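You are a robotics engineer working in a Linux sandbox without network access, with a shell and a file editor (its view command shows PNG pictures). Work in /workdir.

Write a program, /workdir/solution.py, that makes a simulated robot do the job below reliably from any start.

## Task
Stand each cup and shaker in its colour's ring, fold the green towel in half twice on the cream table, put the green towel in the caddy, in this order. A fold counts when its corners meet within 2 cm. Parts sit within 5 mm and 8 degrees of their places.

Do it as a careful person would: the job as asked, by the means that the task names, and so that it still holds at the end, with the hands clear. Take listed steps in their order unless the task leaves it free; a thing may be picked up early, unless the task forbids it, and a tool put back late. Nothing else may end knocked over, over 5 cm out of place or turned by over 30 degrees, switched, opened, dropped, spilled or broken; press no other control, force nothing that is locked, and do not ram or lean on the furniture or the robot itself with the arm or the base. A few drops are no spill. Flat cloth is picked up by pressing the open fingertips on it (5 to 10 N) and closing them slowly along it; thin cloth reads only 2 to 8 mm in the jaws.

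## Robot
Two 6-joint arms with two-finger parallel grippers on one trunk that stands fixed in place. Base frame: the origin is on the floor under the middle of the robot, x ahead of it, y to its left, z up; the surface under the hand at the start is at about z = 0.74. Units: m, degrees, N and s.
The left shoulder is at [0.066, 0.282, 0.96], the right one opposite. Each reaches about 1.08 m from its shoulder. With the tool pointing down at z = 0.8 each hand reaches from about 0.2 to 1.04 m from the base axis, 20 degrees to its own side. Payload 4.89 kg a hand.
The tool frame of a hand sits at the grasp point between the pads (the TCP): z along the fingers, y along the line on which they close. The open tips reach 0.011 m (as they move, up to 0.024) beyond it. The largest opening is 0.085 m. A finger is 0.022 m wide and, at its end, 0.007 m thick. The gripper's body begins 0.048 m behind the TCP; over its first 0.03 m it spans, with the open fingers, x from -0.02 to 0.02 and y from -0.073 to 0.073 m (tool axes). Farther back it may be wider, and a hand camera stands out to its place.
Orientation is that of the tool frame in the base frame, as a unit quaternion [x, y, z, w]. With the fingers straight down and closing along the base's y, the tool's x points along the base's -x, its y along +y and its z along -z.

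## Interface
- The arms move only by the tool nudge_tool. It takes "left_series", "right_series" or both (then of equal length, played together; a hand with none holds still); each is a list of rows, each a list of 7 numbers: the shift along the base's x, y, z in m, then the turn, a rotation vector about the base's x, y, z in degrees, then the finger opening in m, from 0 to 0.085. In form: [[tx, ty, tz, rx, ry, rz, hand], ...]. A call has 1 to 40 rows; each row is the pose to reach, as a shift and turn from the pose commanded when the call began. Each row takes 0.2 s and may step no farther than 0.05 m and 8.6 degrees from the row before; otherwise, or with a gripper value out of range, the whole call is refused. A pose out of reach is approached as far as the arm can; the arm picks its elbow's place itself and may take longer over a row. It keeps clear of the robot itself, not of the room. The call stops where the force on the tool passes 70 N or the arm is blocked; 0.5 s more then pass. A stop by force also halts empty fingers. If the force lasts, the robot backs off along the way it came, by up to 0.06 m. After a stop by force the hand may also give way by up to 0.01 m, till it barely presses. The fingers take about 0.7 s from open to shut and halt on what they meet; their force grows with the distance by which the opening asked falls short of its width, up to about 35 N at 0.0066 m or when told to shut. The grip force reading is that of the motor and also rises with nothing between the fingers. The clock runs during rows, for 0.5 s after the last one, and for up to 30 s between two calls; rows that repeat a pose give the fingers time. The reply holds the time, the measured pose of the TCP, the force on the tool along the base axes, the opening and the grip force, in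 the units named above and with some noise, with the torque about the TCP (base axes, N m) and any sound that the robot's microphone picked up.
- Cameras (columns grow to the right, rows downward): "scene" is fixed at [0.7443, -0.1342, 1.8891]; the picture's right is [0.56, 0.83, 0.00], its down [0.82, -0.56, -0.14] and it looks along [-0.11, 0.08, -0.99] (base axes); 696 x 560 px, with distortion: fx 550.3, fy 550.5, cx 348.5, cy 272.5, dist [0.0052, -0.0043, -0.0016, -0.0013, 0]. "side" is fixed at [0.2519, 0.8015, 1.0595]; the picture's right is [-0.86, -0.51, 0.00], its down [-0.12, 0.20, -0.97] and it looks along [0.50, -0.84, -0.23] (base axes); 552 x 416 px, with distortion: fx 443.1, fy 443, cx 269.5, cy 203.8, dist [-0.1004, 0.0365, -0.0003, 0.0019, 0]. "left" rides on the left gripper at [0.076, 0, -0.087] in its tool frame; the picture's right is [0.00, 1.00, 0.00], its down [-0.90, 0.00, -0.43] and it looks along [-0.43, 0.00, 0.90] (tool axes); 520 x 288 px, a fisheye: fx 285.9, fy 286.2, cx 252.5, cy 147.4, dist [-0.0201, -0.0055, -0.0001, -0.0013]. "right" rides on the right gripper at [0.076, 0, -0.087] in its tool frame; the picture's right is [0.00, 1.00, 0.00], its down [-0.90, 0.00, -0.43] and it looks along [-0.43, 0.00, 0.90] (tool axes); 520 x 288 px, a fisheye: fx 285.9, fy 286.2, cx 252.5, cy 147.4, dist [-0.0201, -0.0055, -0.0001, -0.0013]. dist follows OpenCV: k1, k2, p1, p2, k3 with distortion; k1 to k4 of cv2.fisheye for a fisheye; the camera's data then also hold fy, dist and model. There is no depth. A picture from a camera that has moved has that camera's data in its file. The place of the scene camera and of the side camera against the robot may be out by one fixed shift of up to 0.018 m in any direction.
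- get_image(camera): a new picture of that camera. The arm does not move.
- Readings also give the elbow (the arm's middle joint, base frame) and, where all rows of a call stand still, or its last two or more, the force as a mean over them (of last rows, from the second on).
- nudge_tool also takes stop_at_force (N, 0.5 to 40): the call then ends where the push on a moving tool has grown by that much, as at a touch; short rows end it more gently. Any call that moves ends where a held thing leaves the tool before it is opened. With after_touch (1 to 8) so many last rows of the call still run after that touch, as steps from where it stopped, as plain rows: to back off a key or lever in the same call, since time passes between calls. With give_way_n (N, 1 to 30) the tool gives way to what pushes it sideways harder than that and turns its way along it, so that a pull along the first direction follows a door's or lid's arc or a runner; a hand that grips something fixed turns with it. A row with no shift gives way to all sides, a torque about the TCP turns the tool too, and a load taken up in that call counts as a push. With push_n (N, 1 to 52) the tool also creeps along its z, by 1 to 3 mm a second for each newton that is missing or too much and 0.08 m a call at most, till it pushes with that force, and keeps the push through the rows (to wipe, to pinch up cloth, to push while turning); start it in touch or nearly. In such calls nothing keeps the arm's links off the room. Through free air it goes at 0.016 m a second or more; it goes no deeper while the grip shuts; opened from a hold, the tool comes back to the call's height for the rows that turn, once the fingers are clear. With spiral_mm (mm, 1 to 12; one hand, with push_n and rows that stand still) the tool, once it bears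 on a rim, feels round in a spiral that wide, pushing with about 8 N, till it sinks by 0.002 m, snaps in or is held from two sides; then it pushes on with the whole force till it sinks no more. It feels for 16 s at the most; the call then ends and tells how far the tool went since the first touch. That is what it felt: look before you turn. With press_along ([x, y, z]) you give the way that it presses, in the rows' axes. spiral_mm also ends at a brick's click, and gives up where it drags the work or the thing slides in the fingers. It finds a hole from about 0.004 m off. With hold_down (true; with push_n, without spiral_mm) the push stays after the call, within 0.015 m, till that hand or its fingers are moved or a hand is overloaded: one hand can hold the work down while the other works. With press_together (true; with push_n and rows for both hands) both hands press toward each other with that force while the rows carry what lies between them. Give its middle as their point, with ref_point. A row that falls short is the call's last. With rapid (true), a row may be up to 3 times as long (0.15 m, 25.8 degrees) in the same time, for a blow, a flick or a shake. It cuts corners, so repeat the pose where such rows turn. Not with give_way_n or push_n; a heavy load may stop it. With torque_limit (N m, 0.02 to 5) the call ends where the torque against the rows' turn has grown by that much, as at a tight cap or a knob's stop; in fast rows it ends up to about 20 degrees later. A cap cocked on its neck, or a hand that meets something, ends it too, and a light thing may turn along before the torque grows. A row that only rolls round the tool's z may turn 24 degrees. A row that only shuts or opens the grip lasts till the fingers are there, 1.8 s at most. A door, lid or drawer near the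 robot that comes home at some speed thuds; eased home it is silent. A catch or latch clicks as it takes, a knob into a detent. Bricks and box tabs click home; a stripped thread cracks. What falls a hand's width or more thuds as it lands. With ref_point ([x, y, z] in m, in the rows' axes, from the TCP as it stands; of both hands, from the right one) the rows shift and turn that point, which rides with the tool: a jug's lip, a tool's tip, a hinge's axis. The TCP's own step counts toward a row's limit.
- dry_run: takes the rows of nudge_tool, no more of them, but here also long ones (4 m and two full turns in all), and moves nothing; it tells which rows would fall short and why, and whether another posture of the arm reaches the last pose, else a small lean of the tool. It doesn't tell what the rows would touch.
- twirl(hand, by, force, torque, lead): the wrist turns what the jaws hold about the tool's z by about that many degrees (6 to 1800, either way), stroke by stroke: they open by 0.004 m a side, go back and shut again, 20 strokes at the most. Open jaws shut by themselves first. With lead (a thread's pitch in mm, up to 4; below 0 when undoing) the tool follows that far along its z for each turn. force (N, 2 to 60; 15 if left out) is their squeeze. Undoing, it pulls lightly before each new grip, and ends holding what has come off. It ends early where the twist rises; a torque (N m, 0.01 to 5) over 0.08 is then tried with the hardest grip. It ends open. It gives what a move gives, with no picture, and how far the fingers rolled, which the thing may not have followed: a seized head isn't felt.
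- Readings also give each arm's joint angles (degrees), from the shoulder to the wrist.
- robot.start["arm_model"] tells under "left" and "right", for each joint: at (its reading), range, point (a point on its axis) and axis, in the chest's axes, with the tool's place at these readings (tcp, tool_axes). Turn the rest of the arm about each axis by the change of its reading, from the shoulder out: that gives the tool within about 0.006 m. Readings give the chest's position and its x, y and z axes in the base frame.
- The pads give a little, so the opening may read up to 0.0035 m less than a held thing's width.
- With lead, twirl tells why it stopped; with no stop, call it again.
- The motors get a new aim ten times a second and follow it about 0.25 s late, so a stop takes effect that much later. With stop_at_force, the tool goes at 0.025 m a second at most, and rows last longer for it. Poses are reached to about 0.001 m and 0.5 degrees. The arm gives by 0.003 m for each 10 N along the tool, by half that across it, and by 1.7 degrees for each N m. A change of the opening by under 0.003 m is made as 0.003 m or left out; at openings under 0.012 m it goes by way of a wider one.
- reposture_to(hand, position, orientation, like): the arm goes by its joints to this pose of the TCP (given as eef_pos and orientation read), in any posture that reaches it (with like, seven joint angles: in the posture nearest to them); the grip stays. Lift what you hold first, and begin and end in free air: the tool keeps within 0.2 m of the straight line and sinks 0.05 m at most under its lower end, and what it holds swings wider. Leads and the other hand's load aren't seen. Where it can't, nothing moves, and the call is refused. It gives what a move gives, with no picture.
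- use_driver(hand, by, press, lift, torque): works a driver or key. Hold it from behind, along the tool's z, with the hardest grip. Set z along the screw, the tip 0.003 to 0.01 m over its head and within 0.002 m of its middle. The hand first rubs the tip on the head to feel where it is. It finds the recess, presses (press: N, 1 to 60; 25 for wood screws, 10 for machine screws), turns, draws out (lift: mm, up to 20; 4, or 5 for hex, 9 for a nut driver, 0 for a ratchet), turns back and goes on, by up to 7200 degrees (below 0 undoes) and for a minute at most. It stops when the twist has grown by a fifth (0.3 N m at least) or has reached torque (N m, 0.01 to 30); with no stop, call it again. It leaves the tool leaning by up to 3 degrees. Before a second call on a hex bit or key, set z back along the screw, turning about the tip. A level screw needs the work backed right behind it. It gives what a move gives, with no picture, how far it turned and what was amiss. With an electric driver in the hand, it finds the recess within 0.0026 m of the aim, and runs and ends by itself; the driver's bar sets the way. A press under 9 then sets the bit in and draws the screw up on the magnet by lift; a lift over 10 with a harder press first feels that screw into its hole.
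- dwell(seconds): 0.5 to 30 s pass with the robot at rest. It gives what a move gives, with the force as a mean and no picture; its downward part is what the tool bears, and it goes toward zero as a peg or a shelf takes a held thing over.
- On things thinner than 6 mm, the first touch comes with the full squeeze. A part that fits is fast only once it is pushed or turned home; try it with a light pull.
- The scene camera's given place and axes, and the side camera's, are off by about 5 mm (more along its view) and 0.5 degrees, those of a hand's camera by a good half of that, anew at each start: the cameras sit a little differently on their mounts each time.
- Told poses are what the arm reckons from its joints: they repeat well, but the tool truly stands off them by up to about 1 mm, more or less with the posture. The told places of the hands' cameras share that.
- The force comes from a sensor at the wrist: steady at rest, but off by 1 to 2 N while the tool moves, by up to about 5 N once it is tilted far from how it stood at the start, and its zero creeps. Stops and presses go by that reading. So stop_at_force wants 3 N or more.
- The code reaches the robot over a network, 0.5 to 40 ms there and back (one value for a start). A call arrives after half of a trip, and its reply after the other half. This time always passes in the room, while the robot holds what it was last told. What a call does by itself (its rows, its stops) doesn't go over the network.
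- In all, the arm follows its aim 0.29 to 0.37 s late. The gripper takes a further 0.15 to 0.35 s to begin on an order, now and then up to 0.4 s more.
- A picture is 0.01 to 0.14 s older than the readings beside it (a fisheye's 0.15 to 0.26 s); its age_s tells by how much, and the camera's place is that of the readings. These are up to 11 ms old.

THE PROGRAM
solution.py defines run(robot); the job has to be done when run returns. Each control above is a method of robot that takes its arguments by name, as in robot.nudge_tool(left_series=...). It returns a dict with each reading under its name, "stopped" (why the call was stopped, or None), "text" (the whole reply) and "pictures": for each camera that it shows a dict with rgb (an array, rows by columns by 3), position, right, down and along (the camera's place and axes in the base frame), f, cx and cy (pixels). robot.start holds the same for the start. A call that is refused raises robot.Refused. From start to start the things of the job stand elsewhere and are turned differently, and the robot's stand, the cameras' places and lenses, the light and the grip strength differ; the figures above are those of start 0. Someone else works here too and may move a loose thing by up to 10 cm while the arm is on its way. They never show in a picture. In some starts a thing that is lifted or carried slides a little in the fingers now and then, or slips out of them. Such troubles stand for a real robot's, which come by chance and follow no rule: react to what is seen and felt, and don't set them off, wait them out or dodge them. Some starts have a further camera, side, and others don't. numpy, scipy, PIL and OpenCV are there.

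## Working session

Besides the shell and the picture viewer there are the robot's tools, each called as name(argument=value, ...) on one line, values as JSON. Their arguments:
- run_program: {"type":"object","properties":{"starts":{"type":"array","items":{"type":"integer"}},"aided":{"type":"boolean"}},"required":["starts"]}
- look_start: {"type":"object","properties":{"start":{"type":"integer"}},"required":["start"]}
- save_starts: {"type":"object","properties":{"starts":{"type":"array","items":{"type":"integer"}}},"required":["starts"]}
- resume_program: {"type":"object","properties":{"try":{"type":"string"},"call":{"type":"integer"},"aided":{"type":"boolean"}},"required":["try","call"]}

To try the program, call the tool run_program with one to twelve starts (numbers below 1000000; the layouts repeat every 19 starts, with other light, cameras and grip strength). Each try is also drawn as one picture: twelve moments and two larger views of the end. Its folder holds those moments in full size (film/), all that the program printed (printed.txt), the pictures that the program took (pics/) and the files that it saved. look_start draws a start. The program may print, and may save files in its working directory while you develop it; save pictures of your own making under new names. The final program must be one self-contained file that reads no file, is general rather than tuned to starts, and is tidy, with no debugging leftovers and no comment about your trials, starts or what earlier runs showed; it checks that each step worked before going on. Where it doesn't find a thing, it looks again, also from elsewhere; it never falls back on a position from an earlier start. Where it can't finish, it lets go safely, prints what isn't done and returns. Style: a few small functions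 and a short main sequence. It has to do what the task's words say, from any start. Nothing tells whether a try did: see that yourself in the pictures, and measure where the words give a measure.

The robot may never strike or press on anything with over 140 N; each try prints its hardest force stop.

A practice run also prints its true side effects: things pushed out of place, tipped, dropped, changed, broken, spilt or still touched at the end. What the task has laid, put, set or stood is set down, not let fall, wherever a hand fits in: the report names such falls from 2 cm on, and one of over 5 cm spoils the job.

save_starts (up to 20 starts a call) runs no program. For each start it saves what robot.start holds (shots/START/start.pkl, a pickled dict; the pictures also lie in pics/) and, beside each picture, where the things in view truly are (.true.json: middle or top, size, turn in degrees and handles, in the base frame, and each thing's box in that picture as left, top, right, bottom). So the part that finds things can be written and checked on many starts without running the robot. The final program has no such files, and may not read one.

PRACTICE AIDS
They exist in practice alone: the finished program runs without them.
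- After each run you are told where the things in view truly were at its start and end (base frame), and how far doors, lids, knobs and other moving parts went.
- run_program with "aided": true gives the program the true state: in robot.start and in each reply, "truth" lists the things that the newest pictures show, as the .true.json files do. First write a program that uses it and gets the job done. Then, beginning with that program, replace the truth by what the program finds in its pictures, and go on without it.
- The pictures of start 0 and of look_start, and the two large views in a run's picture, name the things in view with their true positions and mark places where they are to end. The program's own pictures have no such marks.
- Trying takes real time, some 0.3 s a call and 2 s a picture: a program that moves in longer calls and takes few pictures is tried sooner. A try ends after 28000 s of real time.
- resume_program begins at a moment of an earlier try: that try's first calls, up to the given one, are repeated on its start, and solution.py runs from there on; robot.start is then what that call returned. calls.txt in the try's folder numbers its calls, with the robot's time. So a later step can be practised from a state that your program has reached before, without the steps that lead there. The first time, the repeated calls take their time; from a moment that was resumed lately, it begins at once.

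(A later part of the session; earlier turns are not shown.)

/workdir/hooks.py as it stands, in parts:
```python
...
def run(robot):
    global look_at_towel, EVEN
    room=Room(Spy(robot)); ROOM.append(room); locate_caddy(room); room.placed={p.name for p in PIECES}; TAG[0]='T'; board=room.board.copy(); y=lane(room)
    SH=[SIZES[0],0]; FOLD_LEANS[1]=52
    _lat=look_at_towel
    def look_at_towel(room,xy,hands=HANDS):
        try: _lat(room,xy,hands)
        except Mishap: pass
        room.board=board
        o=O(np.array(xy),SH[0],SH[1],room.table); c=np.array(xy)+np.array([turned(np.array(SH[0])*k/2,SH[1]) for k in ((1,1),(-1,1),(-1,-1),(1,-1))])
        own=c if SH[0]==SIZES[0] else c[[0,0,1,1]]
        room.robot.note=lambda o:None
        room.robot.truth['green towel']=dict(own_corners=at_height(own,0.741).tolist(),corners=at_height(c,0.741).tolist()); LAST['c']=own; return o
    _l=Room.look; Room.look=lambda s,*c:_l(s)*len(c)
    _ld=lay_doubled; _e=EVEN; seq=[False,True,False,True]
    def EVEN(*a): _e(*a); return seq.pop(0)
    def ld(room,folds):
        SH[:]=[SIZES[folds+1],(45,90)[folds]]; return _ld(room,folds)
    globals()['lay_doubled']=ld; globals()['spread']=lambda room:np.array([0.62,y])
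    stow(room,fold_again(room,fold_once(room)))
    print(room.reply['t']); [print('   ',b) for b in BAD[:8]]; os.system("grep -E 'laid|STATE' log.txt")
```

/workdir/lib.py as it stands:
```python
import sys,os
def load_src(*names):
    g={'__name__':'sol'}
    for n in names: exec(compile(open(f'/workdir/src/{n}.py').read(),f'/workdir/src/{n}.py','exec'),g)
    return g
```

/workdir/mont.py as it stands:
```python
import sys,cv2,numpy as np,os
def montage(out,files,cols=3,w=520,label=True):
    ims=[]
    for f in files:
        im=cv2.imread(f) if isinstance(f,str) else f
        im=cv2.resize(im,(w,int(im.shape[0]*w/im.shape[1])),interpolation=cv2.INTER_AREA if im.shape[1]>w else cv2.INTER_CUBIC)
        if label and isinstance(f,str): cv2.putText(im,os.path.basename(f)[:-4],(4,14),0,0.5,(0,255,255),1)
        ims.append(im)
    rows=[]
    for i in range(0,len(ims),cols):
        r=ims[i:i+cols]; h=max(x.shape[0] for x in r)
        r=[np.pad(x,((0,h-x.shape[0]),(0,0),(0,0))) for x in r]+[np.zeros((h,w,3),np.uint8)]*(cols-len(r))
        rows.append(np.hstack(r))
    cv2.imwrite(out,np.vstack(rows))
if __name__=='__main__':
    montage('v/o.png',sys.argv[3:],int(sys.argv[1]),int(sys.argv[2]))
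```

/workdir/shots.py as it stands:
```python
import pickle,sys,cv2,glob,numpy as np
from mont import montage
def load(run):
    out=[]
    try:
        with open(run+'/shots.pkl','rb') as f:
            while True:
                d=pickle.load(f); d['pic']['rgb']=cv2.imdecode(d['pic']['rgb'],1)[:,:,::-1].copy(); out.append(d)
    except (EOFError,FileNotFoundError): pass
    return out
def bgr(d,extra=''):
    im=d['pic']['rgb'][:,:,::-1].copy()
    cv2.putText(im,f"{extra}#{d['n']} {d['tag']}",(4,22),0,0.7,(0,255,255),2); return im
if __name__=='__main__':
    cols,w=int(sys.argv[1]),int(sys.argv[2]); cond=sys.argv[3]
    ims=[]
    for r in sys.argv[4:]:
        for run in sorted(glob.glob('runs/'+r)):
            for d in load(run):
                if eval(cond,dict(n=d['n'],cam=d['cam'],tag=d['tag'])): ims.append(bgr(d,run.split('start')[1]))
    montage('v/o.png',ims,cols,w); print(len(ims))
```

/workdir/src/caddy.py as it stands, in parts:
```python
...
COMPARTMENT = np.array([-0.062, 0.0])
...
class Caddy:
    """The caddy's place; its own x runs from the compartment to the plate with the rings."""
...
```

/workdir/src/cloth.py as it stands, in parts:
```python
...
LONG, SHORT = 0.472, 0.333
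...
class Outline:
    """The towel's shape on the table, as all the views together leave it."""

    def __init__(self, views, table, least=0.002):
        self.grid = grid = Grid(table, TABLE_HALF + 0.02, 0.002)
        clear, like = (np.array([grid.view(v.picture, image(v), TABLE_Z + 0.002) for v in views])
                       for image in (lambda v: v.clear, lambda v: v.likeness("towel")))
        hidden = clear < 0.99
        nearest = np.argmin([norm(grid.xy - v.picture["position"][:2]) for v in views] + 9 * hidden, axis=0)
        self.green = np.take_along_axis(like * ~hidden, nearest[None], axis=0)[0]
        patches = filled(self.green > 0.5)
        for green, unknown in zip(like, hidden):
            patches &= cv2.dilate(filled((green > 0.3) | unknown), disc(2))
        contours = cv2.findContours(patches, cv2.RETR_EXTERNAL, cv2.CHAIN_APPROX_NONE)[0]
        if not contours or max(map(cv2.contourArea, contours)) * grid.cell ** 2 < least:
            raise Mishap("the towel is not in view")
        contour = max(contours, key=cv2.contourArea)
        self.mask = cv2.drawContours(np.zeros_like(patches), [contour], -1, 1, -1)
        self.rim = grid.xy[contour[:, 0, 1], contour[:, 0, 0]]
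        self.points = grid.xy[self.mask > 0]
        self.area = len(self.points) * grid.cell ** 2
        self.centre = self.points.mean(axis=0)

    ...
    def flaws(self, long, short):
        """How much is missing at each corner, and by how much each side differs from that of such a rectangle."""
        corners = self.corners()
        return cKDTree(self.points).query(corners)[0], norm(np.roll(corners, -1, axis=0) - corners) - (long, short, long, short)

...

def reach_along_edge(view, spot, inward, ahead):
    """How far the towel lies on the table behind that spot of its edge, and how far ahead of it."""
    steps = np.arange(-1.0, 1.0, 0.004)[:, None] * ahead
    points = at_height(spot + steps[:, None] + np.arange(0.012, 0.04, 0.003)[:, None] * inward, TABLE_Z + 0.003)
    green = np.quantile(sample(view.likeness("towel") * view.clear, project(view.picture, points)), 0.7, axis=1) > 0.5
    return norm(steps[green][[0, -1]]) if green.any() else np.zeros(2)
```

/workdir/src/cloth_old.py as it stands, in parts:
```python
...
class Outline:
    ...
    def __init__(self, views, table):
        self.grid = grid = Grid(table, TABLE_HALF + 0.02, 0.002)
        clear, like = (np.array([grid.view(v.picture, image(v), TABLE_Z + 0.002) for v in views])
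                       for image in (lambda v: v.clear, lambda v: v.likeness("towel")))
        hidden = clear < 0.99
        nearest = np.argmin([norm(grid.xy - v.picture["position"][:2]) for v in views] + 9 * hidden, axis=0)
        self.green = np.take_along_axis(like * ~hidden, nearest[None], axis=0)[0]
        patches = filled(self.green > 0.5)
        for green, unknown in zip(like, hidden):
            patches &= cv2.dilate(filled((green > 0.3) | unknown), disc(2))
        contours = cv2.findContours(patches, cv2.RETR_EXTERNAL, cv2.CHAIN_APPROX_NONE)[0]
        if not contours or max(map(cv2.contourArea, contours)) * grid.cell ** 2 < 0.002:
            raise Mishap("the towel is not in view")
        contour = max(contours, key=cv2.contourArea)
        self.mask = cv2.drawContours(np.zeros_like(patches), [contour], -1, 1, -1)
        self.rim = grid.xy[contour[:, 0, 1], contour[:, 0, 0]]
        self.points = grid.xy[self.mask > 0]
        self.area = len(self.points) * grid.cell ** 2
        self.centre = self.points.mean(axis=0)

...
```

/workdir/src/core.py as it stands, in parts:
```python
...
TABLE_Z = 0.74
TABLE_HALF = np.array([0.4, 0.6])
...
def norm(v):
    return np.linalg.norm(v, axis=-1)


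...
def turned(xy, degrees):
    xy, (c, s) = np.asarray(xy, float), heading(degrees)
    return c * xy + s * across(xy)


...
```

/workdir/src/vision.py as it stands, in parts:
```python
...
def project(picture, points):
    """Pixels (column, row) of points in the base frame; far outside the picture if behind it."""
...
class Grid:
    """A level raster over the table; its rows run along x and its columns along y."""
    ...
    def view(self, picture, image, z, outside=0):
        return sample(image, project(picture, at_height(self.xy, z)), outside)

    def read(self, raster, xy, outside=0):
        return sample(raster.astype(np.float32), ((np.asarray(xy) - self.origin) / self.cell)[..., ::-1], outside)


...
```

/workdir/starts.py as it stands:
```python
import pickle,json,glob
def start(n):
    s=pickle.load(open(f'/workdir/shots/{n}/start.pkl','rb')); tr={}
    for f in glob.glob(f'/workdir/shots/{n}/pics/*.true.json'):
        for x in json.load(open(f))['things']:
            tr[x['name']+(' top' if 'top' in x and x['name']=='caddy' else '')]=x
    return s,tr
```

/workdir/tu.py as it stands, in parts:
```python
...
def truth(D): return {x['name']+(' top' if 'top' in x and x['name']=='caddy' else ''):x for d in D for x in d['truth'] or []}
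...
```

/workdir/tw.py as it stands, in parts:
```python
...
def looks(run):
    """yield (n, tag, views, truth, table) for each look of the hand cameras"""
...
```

```bash
cd /workdir; cat tw.py; cat tu.py; HALF=0.27 python3 shots.py 4 520 "tag=='T end'" '027_start*'
```

```text
import os; os.environ.setdefault('SRC','core vision pieces move room cloth')
from tu import *
from starts import start
def looks(run):
    """yield (n, tag, views, truth, table) for each look of the hand cameras"""
    import re
    D=load(run); n=int(run.split('start')[1]); 
    if os.path.exists(run+'/room.pkl'): T,W,M=pickle.load(open(run+'/room.pkl','rb'))
    else:
        s,t=start(n); P=s['pictures']; T=find_table(P['scene']); W=table_colours(P,T)
        M={h:find_mount([P[h]],[pose_of(np.array(s[h+'_eef_pos']),Rot.from_quat(s[h+'_orientation']),0.085)]) for h in HANDS}
        pickle.dump((T,W,M),open(run+'/room.pkl','wb'))
    groups=[]
    for d in D:
        if groups and groups[-1][-1]['n']==d['n']-1: groups[-1].append(d)
        else: groups.append([d])
    for g in groups:
        def views(g=g): return [View(mounted(d['pic'],q_of(d,d['cam']),M[d['cam']]) if d['cam'] in HANDS else d['pic'],W[d['cam']],[q_of(d,h) for h in HANDS]) for d in g]
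        yield g[-1]['n'],g[0]['tag'],[d['cam'] for d in g],views,truth(g),T
def ortho(V,c,half=(0.25,0.3),cell=0.001):
    G=Grid(c,half,cell); best=np.full(G.xy.shape[:2],9.); im=np.zeros(G.xy.shape[:2]+(3,),np.uint8)
    for v in V:
        d=norm(G.xy-v.picture['position'][:2])+5*(G.view(v.picture,v.clear,0.742)<0.99)
        im[d<best]=G.view(v.picture,v.picture['rgb'],0.742)[d<best][:,::-1]; best=np.minimum(d,best)
    return G,im
def px(G,xy): return tuple(np.round((np.asarray(xy)[:2]-G.origin)/G.cell)[::-1].astype(int).tolist())
def show(im,text):
    im=im[::-1,::-1].copy(); cv2.putText(im,text,(4,20),0,0.65,(255,0,0),2); return im
if __name__=='__main__':
    ims=[]
    for r in sys.argv[4:]:
      for run in sorted(glob.glob('runs/'+r)):
        for n,tag,cams,views,tr,T in looks(run):
            if eval(sys.argv[3],dict(n=n,tag=tag,cams=cams,s=int(run.split('start')[1]))):
                t=tr.get('green towel'); V=views()
                try: c=Outline(V,T).centre
                except Mishap: continue
                G,im=ortho(V,c,float(os.environ.get('HALF',0.27)))
                for k,p in enumerate(t['own_corners'] if t else []): cv2.circle(im,px(G,p),4,[(0,0,255),(0,255,255),(255,0,0),(255,0,255)][k],2)
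                ims.append(show(im,f"{run.split('start')[1]}#{n} {tag.split('/')[-2] if '/' in tag else tag}"))
    montage('v/o.png',ims,int(sys.argv[1]),int(sys.argv[2])); print(len(ims))
import numpy as np,cv2,pickle,glob,time,sys
from lib import load_src
from shots import load
from mont import montage
import os
globals().update({k:v for k,v in load_src(*os.environ.get('SRC','core vision pieces').split()).items() if k!='__name__'})
np.set_printoptions(precision=1,suppress=True,linewidth=220)
NAMES = {'red cup': 'red picnic cup', 'yellow cup': 'yellow picnic cup', 'blue cup': 'blue picnic cup', 'orange cup': 'orange picnic cup',
         'white shaker': 'salt shaker', 'black shaker': 'pepper shaker', 'green shaker': 'herb shaker', 'purple shaker': 'spice shaker'}
def q_of(d,h): r=d['read']; return pose_of(np.array(r[h+'_eef_pos']),Rot.from_quat(r[h+'_orientation']),min(r[h+'_width'],0.085))
def truth(D): return {x['name']+(' top' if 'top' in x and x['name']=='caddy' else ''):x for d in D for x in d['truth'] or []}
def draw(v,pieces,k=1.5):
    im=cv2.resize(v.picture['rgb'][:,:,::-1],None,fx=k,fy=k)
    for p in pieces:
        if p is None: continue
        c,s=p.outlines(v)
        for x in c[s]: cv2.circle(im,tuple(np.round((x+.5)*k-.5).astype(int).tolist()),0,(255,0,255),-1)
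    return im
12
```

View /workdir/v/o.png

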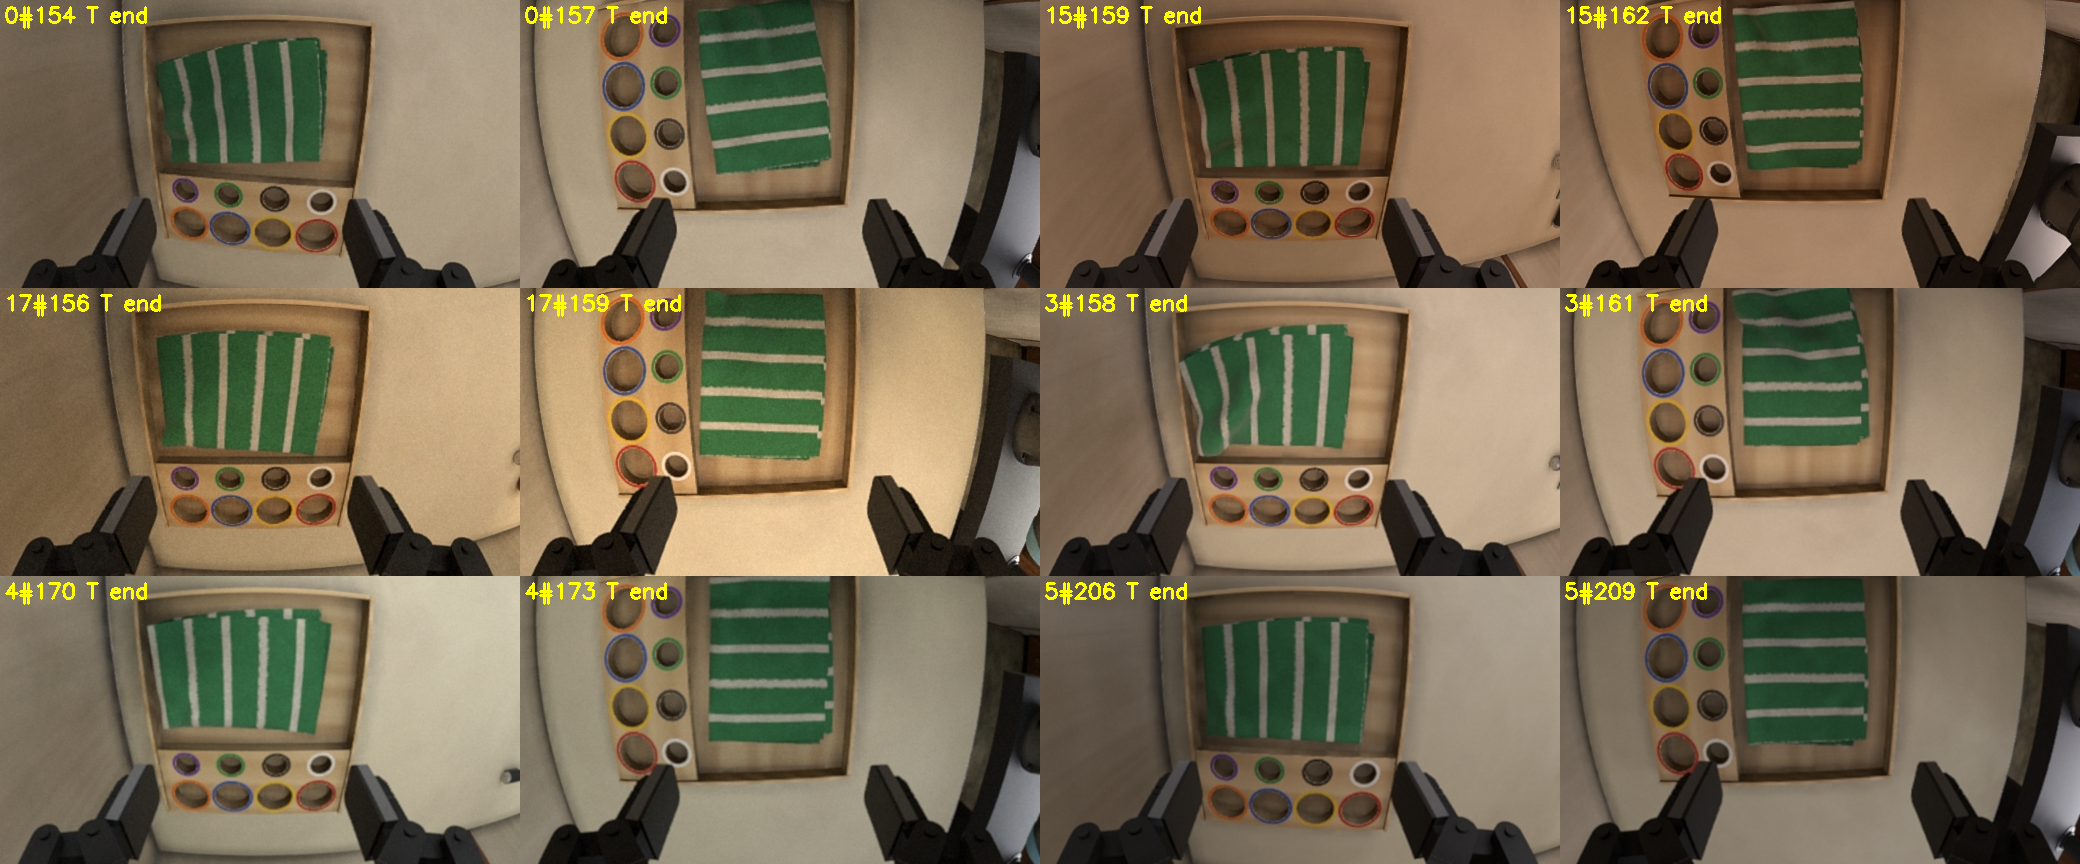

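```bash
cd /workdir; cp src/cloth.py src/cloth_v5.py; cp src/towel.py src/towel_v5.py
python3 - <<'E'
s=open('src/cloth.py').read()
s=s.replace('''    def __init__(self, views, table, least=0.002):
        self.grid = grid = Grid(table, TABLE_HALF + 0.02, 0.002)
        clear, like = (np.array([grid.view(v.picture, image(v), TABLE_Z + 0.002) for v in views])''','''    def __init__(self, views, table, z=TABLE_Z + 0.002):
        self.grid = grid = Grid(table, TABLE_HALF + 0.02, 0.002)
        clear, like = (np.array([grid.view(v.picture, image(v), z) for v in views])''').replace('grid.cell ** 2 < least','grid.cell ** 2 < 0.002')
s=s[:s.index('\n\ndef reach_along_edge')]
open('src/cloth.py','w').write(s)
E
cat > t_end.py <<'E'
import os; os.environ['SRC']='core vision pieces caddy move room cloth'
from tw import *
def mm(x): return np.round(1e3*np.asarray(x)).astype(int).tolist()
def apart(c): return mm([norm(c[i] - c[j]) for i, j in ((0, 1), (2, 3), (0, 3), (1, 2), (0, 2), (1, 3))])
for run in sorted(glob.glob('runs/02[67]_start*')):
    L=[x for x in looks(run) if x[1]=='T end']
    if not L: continue
    V=[x[3]()[0] for x in L]; tr=L[0][4]; T=L[0][5]; c=np.array(tr['green towel']['own_corners']); cd=tr['caddy']
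    for VV in (V[:1],V):
        o=Outline(VV,T,0.752); g,e=o.flaws(LONG/2,SHORT/2)
        cad=Caddy(np.array(cd['centre'][:2]),cd.get('turn',cd.get('yaw',0)))
        loc=turned(o.rim-cad.centre,-cad.yaw)-COMPARTMENT
        print(run[5:],len(VV),'area %.2f'%(o.area/(LONG*SHORT/4)),mm(g),mm(e),apart(c),mm(loc.min(0)),mm(loc.max(0)))
print(cd)
E
python3 t_end.py
```

```text
026_start0 1 area 1.03 [35, 9, 1, 5] [35, -14, -15, 22] [24, 50, 30, 5, 21, 53] [-47, -148] [215, 30]
026_start0 1 area 1.03 [35, 9, 1, 5] [35, -14, -15, 22] [24, 50, 30, 5, 21, 53] [-47, -148] [215, 30]
026_start1 1 area 1.10 [93, 19, 6, 2] [45, -14, -28, 96] [108, 139, 31, 16, 123, 125] [-41, -184] [217, 50]
026_start1 1 area 1.10 [93, 19, 6, 2] [45, -14, -28, 96] [108, 139, 31, 16, 123, 125] [-41, -184] [217, 50]
026_start10 1 area 0.95 [12, 6, 1, 5] [-5, -15, -15, 15] [17, 6, 9, 15, 8, 20] [-23, -146] [205, 34]
026_start10 1 area 0.95 [12, 6, 1, 5] [-5, -15, -15, 15] [17, 6, 9, 15, 8, 20] [-23, -146] [205, 34]
026_start12 1 area 1.05 [15, 5, 0, 1] [12, 5, -9, 11] [19, 48, 30, 5, 24, 45] [-53, -152] [195, 36]
026_start12 1 area 1.05 [15, 5, 0, 1] [12, 5, -9, 11] [19, 48, 30, 5, 24, 45] [-53, -152] [195, 36]
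026_start14 1 area 0.93 [17, 5, 3, 1] [-8, -23, -25, 21] [26, 12, 3, 19, 11, 28] [-33, -136] [203, 52]
026_start14 1 area 0.93 [17, 5, 3, 1] [-8, -23, -25, 21] [26, 12, 3, 19, 11, 28] [-33, -136] [203, 52]
026_start16 1 area 0.91 [11, 7, 3, 6] [-1, -17, -32, 13] [8, 6, 5, 3, 9, 8] [-35, -130] [197, 48]
026_start16 1 area 0.91 [11, 7, 3, 6] [-1, -17, -32, 13] [8, 6, 5, 3, 9, 8] [-35, -130] [197, 48]
026_start5 1 area 1.23 [40, 13, 13, 25] [-4, 6, 30, 84] [101, 135, 47, 19, 91, 142] [-65, -180] [205, 54]
026_start5 1 area 1.23 [40, 13, 13, 25] [-4, 6, 30, 84] [101, 135, 47, 19, 91, 142] [-65, -180] [205, 54]
026_start6 1 area 1.01 [18, 21, 1, 1] [13, -13, 2, 12] [27, 38, 30, 21, 11, 57] [-51, -128] [209, 54]
026_start6 1 area 1.01 [18, 21, 1, 1] [13, -13, 2, 12] [27, 38, 30, 21, 11, 57] [-51, -128] [209, 54]
026_start9 1 area 0.99 [11, 6, 1, 1] [6, -7, -19, 11] [10, 10, 16, 2, 11, 12] [-51, -130] [201, 52]
026_start9 1 area 0.99 [11, 6, 1, 1] [6, -7, -19, 11] [10, 10, 16, 2, 11, 12] [-51, -130] [201, 52]
027_start0 1 area 1.00 [15, 6, 2, 4] [10, -6, -10, 12] [5, 17, 20, 4, 7, 21] [-35, -156] [207, 34]
027_start0 2 area 1.01 [17, 4, 4, 3] [14, -8, -5, 12] [5, 17, 20, 4, 7, 21] [-35, -156] [209, 34]
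027_start15 1 area 1.01 [15, 9, 0, 1] [2, 0, -10, 14] [24, 13, 3, 21, 14, 25] [-43, -142] [197, 40]
027_start15 2 area 1.00 [15, 8, 1, 1] [0, 0, -13, 13] [24, 13, 3, 21, 14, 25] [-43, -142] [193, 40]
027_start17 1 area 1.02 [10, 4, 1, 1] [5, -2, -12, 16] [10, 18, 12, 2, 12, 16] [-47, -140] [199, 44]
027_start17 2 area 1.02 [11, 6, 1, 1] [10, -4, -14, 16] [10, 18, 12, 2, 12, 16] [-47, -140] [199, 42]
027_start3 1 area 0.94 [16, 9, 1, 2] [-6, -15, -28, 18] [20, 18, 3, 10, 17, 22] [-19, -150] [215, 44]
027_start3 2 area 0.95 [17, 8, 1, 2] [-8, -14, -28, 22] [20, 18, 3, 10, 17, 22] [-19, -150] [215, 38]
027_start4 1 area 0.99 [19, 5, 1, 1] [6, -10, -12, 16] [24, 21, 2, 18, 22, 25] [-41, -156] [197, 26]
027_start4 2 area 1.02 [21, 2, 3, 1] [7, -6, -13, 21] [24, 21, 2, 18, 22, 25] [-41, -156] [197, 28]
027_start5 1 area 1.02 [12, 4, 1, 2] [9, -3, -9, 14] [9, 22, 17, 1, 10, 22] [-43, -142] [199, 34]
027_start5 2 area 1.03 [13, 4, 1, 1] [9, 1, -8, 13] [9, 22, 17, 1, 10, 22] [-43, -142] [197, 34]
{'name': 'caddy', 'centre': [0.704, -0.429, 0.758], 'size': [0.31, 0.36, 0.036], 'yaw': -90.0, 'tilt': 0, 'foot_top_z': [0.74, 0.776]}
```

```bash
cd /workdir; grep -n -E 'lay_doubled|checked' runs/027_start3/log.txt | cut -c1-200 | head; python3 - <<'E'
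from tw import *
ims=[]
for s in (3,15,4,0):
    run=f'runs/027_start{s}'; D=load(run)
    sel=[d for d in D if 'lay_doubled' in d['tag'] and d['cam']=='left'][:3]
    for d in sel:
        im=d['pic']['rgb'][:,:,::-1].copy(); t=truth([d]).get('green towel')
        for k,p in enumerate(t['own_corners']): cv2.circle(im,tuple(np.round(project(d['pic'],np.array(p))).astype(int).tolist()),3,[(0,0,255),(0,255,255),(255,0,0),(255,0,255)][k],1)
        cv2.putText(im,f"{s}#{d['n']}",(4,20),0,0.6,(0,255,255),2); ims.append(im)
montage('v/o.png',ims,3,680)
E
```

```text
126:== T/lay_doubled  0 
130:#104 pic scene T/lay_doubled [[0.53, 0.154, 0.768], [0.515, 0.17, 0.771], [0.277, -0.063, 0.774], [0.299, -0.086, 0.77]] 0.07
131:#105 pic left T/lay_doubled [[0.53, 0.153, 0.768], [0.515, 0.17, 0.771], [0.277, -0.064, 0.774], [0.299, -0.086, 0.77]] 0.07
132:#106 pic right T/lay_doubled [[0.53, 0.153, 0.768], [0.515, 0.17, 0.771], [0.278, -0.064, 0.774], [0.299, -0.087, 0.77]] 0.08
137:#110 pic scene T/lay_doubled [[0.594, 0.093, 0.741], [0.594, 0.09, 0.765], [0.354, -0.135, 0.746], [0.355, -0.141, 0.742]] 0.51
138:#111 pic left T/lay_doubled [[0.594, 0.093, 0.741], [0.594, 0.09, 0.765], [0.354, -0.135, 0.746], [0.355, -0.141, 0.742]] 0.51
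139:#112 pic right T/lay_doubled [[0.594, 0.093, 0.741], [0.594, 0.09, 0.765], [0.354, -0.135, 0.746], [0.355, -0.141, 0.742]] 0.51
143:== T/lay_doubled/checked  [0.56, -0.11] 1 
146:#117 pic left T/lay_doubled/checked [[0.594, 0.093, 0.741], [0.595, 0.089, 0.765], [0.354, -0.135, 0.746], [0.355, -0.141, 0.742]] 0.51
147:#118 pic right T/lay_doubled/checked [[0.594, 0.093, 0.741], [0.595, 0.089, 0.765], [0.354, -0.135, 0.746], [0.355, -0.141, 0.742]] 0.51
```

View /workdir/v/o.png

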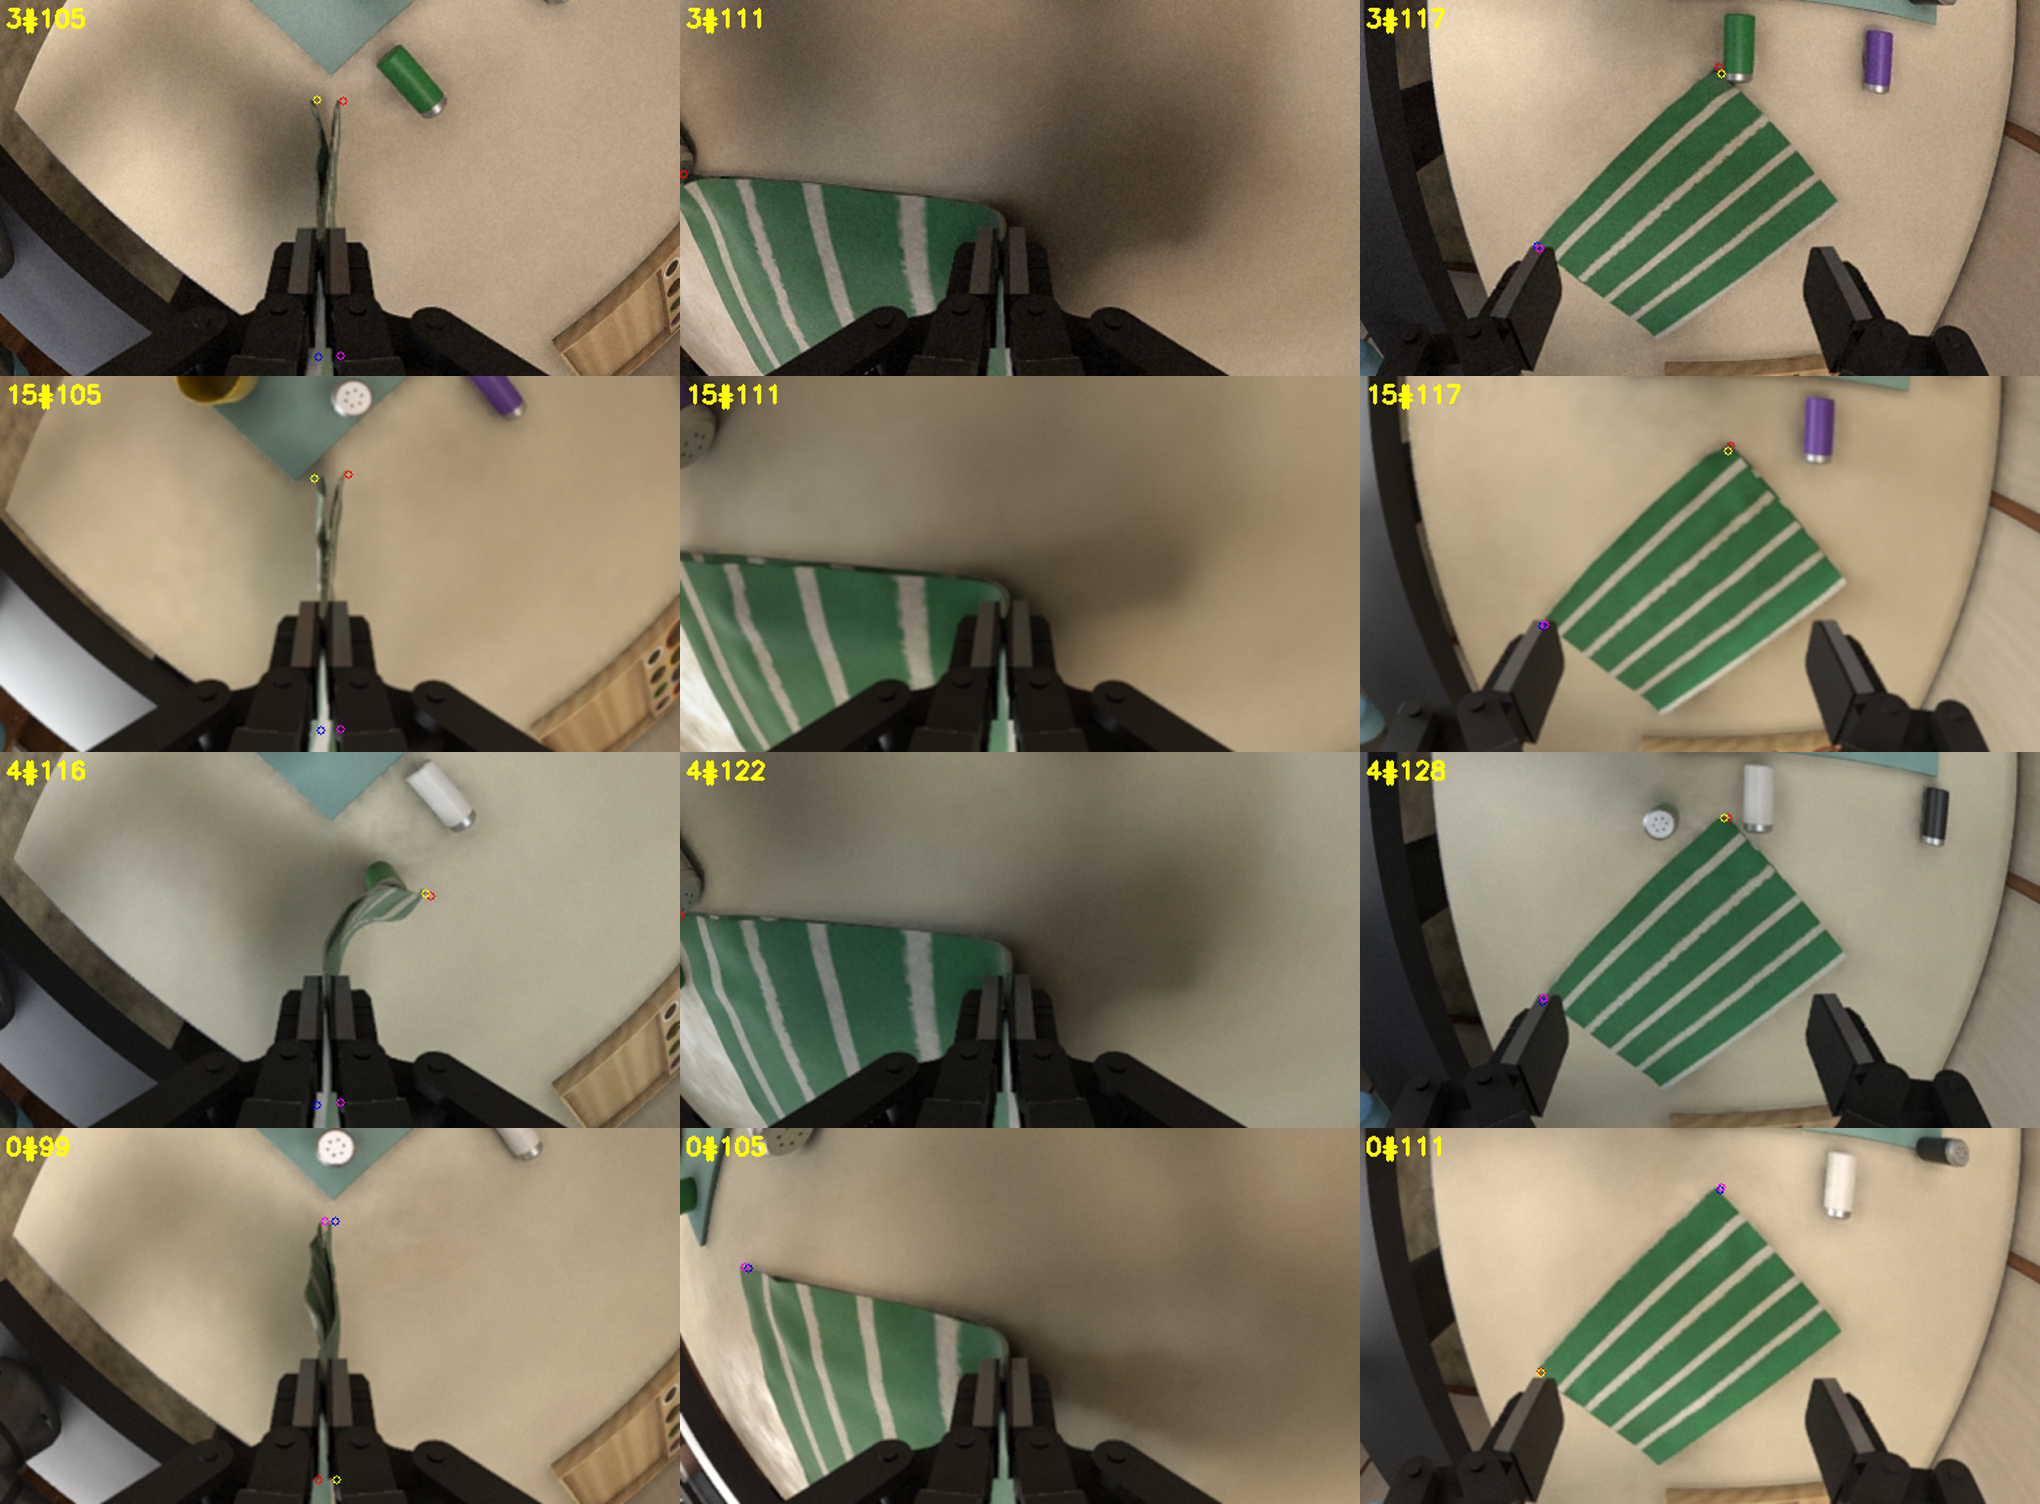

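```bash
cd /workdir; for r in runs/027_start*; do echo "== $r"; grep -E '^(STATE 0)' $r/log.txt | cut -c1-170; done;  for r in runs/026_start*; do echo "== $r"; grep -E '^(STATE)' $r/log.txt | cut -c1-170; done
```

```text
== runs/027_start0
STATE 0 True area 0.89 [2, 1, 2, 4] [-49, -3, -53, -1] true [-100.0, 3.0, -99.0, 0.0] z [0, 2, 2, 0]
== runs/027_start1
STATE 0 True area 0.89 [5, 1, 3, 4] [-56, 3, -52, 3] true [-98.0, 4.0, -97.0, -1.0] z [2, 2, 2, 0]
== runs/027_start11
STATE 0 True area 0.89 [1, 4, 5, 1] [-45, 1, -59, 3] true [-103.0, 3.0, -95.0, 2.0] z [0, 3, 2, 0]
STATE 0 False area 0.69 [2, 4, 3, 5] [-140, -13, -132, -9] true [-201.0, 2.0, -196.0, 0.0] z [0, 3, 2, 0]
STATE 0 True area 0.89 [1, 4, 2, 1] [-54, 8, -65, 1] true [-99.0, 4.0, -99.0, 1.0] z [1, 2, 0, 2]
== runs/027_start13
== runs/027_start15
STATE 0 True area 0.88 [3, 1, 0, 4] [-56, 1, -64, 0] true [-105.0, -7.0, -100.0, 2.0] z [3, 18, 5, 2]
== runs/027_start17
STATE 0 True area 0.90 [6, 1, 3, 1] [-49, 5, -53, 5] true [-99.0, 2.0, -97.0, 0.0] z [0, 2, 2, 0]
== runs/027_start18
STATE 0 True area 0.87 [2, 7, 9, 1] [-62, 4, -57, -2] true [-100.0, -9.0, -100.0, 2.0] z [2, 0, 12, 2]
== runs/027_start3
STATE 0 True area 0.88 [1, 3, 4, 2] [-58, 0, -58, 4] true [-100.0, 1.0, -99.0, 0.0] z [2, 0, 1, 3]
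== runs/027_start4
STATE 0 True area 0.87 [7, 1, 1, 1] [-58, -1, -58, -1] true [-99.0, -1.0, -99.0, 3.0] z [5, 0, 6, 2]
== runs/027_start5
STATE 0 True area 0.90 [12, 7, 4, 3] [-46, 1, -54, 3] true [-96.0, -1.0, -106.0, -5.0] z [3, 2, 7, 0]
STATE 0 False area 0.69 [6, 4, 4, 6] [-139, -12, -133, -5] true [-196.0, 1.0, -195.0, -6.0] z [3, 2, 4, 0]
STATE 0 False area 0.85 [1, 6, 3, 28] [-71, 7, -67, -1] true [-135.0, 3.0, -106.0, -7.0] z [9, 1, 0, 2]
STATE 0 True area 0.90 [6, 5, 2, 3] [-53, 3, -49, 6] true [-98.0, 1.0, -101.0, -4.0] z [3, 3, 8, 0]
== runs/027_start6
STATE 0 True area 0.90 [9, 0, 8, 1] [-57, 1, -47, 5] true [-99.0, 1.0, -103.0, -1.0] z [0, 3, 7, 0]
== runs/027_start9
STATE 0 True area 0.90 [3, 2, 7, 2] [-52, 4, -52, 3] true [-99.0, 2.0, -97.0, -5.0] z [0, 2, 2, 2]
== runs/026_start0
STATE 0 area 0.88 [12, 3, 1, 0] [-42, 1, -57, -16] true [-71.0, 5.0, -8.0, -39.0] z [0, 0, 0, 0]
STATE 0 area 0.89 [1, 1, 1, 1] [-54, -5, -54, -4] true [-102.0, 3.0, -98.0, 0.0] z [4, 2, 2, 0]
STATE 1 area 1.01 [9, 7, 0, 2] [7, -1, 0, -1] true [17, 32, 336, 336, 343, 330] z [5, 0, 0, 0]
STATE 2 area 1.06 [15, 17, 6, 2] [20, 2, 3, 4] true [20, 50, 34, 3, 22, 49] z [4, 2, 0, 0]
== runs/026_start1
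STATE 0 area 0.90 [1, 4, 1, 2] [-51, 0, -49, -6] true [-68.0, 3.0, -51.0, 2.0] z [0, 0, 0, 0]
STATE 0 area 0.89 [2, 1, 2, 1] [-54, 1, -54, 1] true [-98.0, 2.0, -98.0, 2.0] z [0, 2, 2, 0]
STATE 1 area 1.01 [4, 6, 2, 2] [1, -1, 1, 4] true [3, 4, 338, 337, 337, 338] z [3, 0, 0, 2]
STATE 2 area 1.21 [81, 14, 3, 4] [28, 4, -12, 95] true [102, 115, 30, 16, 99, 122] z [1, 1, 0, 0]
== runs/026_start10
STATE 0 area 0.91 [1, 1, 0, 4] [-37, 2, -38, -14] true [-44.0, 5.0, -20.0, -41.0] z [0, 0, 0, 0]
STATE 0 area 0.88 [1, 1, 4, 1] [-55, 0, -59, -4] true [-101.0, 5.0, -99.0, -7.0] z [2, 2, 2, 12]
STATE 0 area 0.87 [0, 0, 0, 4] [-60, -3, -65, -3] true [-105.0, 5.0, -99.0, -2.0] z [4, 0, 0, 2]
STATE 1 area 1.01 [13, 5, 0, 2] [14, -11, 1, 0] true [5, 15, 334, 339, 343, 330] z [3, 5, 1, 0]
STATE 2 area 1.08 [4, 27, 12, 7] [15, 11, 2, 8] true [16, 8, 15, 23, 22, 21] z [6, 8, 0, 1]
== runs/026_start12
STATE 0 area 0.97 [1, 3, 3, 5] [-9, 4, -20, -6] true [-11.0, 4.0, -1.0, -12.0] z [1, 1, 0, 0]
STATE 0 area 0.89 [18, 1, 4, 3] [-55, -3, -59, 4] true [-100.0, -1.0, -106.0, -4.0] z [1, 4, 2, 0]
STATE 1 area 0.99 [12, 7, 0, 1] [14, -12, -2, -5] true [10, 25, 334, 336, 345, 326] z [2, 0, 0, 0]
STATE 2 area 1.05 [5, 0, 18, 4] [-21, 12, 4, 16] true [17, 35, 28, 9, 25, 34] z [1, 1, 0, 0]
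== runs/026_start14
STATE 0 area 0.80 [10, 5, 1, 4] [-67, -30, -28, -47] true [-8.0, -67.0, -103.0, -52.0] z [0, 0, 0, 1]
STATE 0 area 0.85 [5, 2, 3, 16] [-53, -36, -55, 12] true [-104.0, -66.0, -108.0, -8.0] z [10, 2, 6, 0]
STATE 0 area 0.85 [2, 3, 2, 5] [-75, 5, -69, -3] true [-117.0, 3.0, -107.0, -6.0] z [4, 0, 0, 2]
STATE 1 area 0.99 [13, 10, 1, 1] [11, -13, 1, -4] true [25, 19, 327, 335, 342, 320] z [0, 20, 0, 0]
STATE 2 area 1.04 [10, 7, 2, 5] [2, 4, -13, 13] true [30, 14, 3, 17, 15, 30] z [3, 5, 0, 1]
== runs/026_start16
STATE 0 area 0.85 [1, 17, 0, 1] [-48, 18, -49, -58] true [-66.0, 4.0, -27.0, -41.0] z [0, 0, 0, 0]
STATE 0 area 0.90 [2, 0, 1, 1] [-54, 1, -54, 1] true [-99.0, 3.0, -98.0, 1.0] z [0, 2, 2, 0]
STATE 1 area 1.01 [4, 6, 4, 1] [1, 2, -4, 3] true [2, 3, 338, 337, 338, 337] z [2, 0, 0, 1]
STATE 2 area 1.02 [4, 2, 2, 2] [1, -1, -3, 2] true [6, 8, 17, 8, 11, 16] z [5, 4, 2, 0]
== runs/026_start2
STATE 0 area 0.80 [0, 4, 1, 0] [-46, -30, -53, -49] true [-66.0, -61.0, -29.0, -17.0] z [0, 0, 0, 0]
STATE 0 area 0.87 [2, 3, 35, 6] [-53, -6, -62, 3] true [-100.0, -69.0, -116.0, 0.0] z [1, 4, 2, 0]
STATE 1 area 1.02 [31, 10, 14, 6] [34, -19, 0, 17] true [41, 76, 334, 337, 296, 374] z [4, 0, 0, 0]
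== runs/026_start5
STATE 0 area 0.92 [3, 4, 1, 2] [-12, -1, -64, -3] true [-72.0, 3.0, -5.0, -12.0] z [0, 0, 0, 0]
STATE 0 area 0.89 [1, 1, 5, 2] [-52, -4, -57, 2] true [-99.0, 1.0, -95.0, -3.0] z [0, 2, 2, 0]
STATE 1 area 1.01 [9, 7, 2, 1] [6, -1, -1, -1] true [3, 15, 332, 337, 337, 332] z [3, 0, 0, 1]
STATE 2 area 1.16 [5, 48, 6, 9] [-18, 56, 10, 6] true [105, 82, 36, 71, 59, 139] z [1, 0, 0, 0]
== runs/026_start6
STATE 0 area 0.94 [3, 2, 3, 9] [-40, 1, -9, -7] true [-7.0, 4.0, -30.0, -18.0] z [0, 0, 0, 2]
STATE 0 area 0.89 [4, 0, 2, 1] [-53, 1, -57, -3] true [-101.0, 3.0, -100.0, -3.0] z [1, 2, 2, 0]
STATE 1 area 1.01 [4, 6, 4, 2] [5, -5, 5, -6] true [25, 21, 333, 337, 335, 337] z [3, 0, 0, 2]
STATE 2 area 1.01 [8, 16, 1, 3] [16, -4, -2, -4] true [25, 26, 14, 10, 15, 36] z [4, 1, 1, 0]
== runs/026_start7
STATE 0 area 0.76 [14, 19, 8, 3] [-39, -65, -59, -34] true [-73.0, -10.0, -112.0, -48.0] z [0, 0, 0, 0]
STATE 0 area 0.72 [6, 5, 14, 33] [-51, -49, -127, -15] true [-105.0, -14.0, -173.0, -59.0] z [4, 1, 15, 0]
STATE 0 area 0.83 [2, 11, 19, 3] [-77, -9, -78, 2] true [-121.0, 3.0, -123.0, -53.0] z [14, 3, 0, 2]
STATE 1 area 0.96 [1, 5, 2, 1] [-3, -12, 6, -14] true [74, 29, 313, 331, 342, 303] z [0, 4, 0, 0]
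== runs/026_start8
STATE 0 area 0.88 [9, 6, 1, 1] [-54, 5, -50, -15] true [-42.0, 4.0, -20.0, -21.0] z [0, 0, 0, 0]
STATE 0 area 0.89 [1, 0, 2, 1] [-57, -1, -53, -1] true [-99.0, 2.0, -102.0, 1.0] z [0, 2, 7, 0]
STATE 1 area 1.03 [31, 5, 1, 13] [34, -28, 1, 28] true [36, 72, 336, 336, 301, 371] z [3, 0, 0, 0]
== runs/026_start9
STATE 0 area 0.91 [3, 4, 2, 1] [-56, 3, -46, -4] true [-70.0, 3.0, -6.0, -19.0] z [0, 0, 0, 0]
STATE 0 area 0.90 [4, 0, 4, 1] [-50, 1, -55, 1] true [-99.0, 2.0, -96.0, 1.0] z [3, 1, 2, 0]
STATE 1 area 1.02 [2, 2, 2, 1] [2, -2, 5, 1] true [7, 7, 337, 335, 337, 335] z [6, 0, 0, 1]
STATE 2 area 1.04 [3, 3, 5, 7] [-2, 4, 6, 3] true [7, 10, 16, 1, 8, 12] z [10, 3, 2, 0]
```

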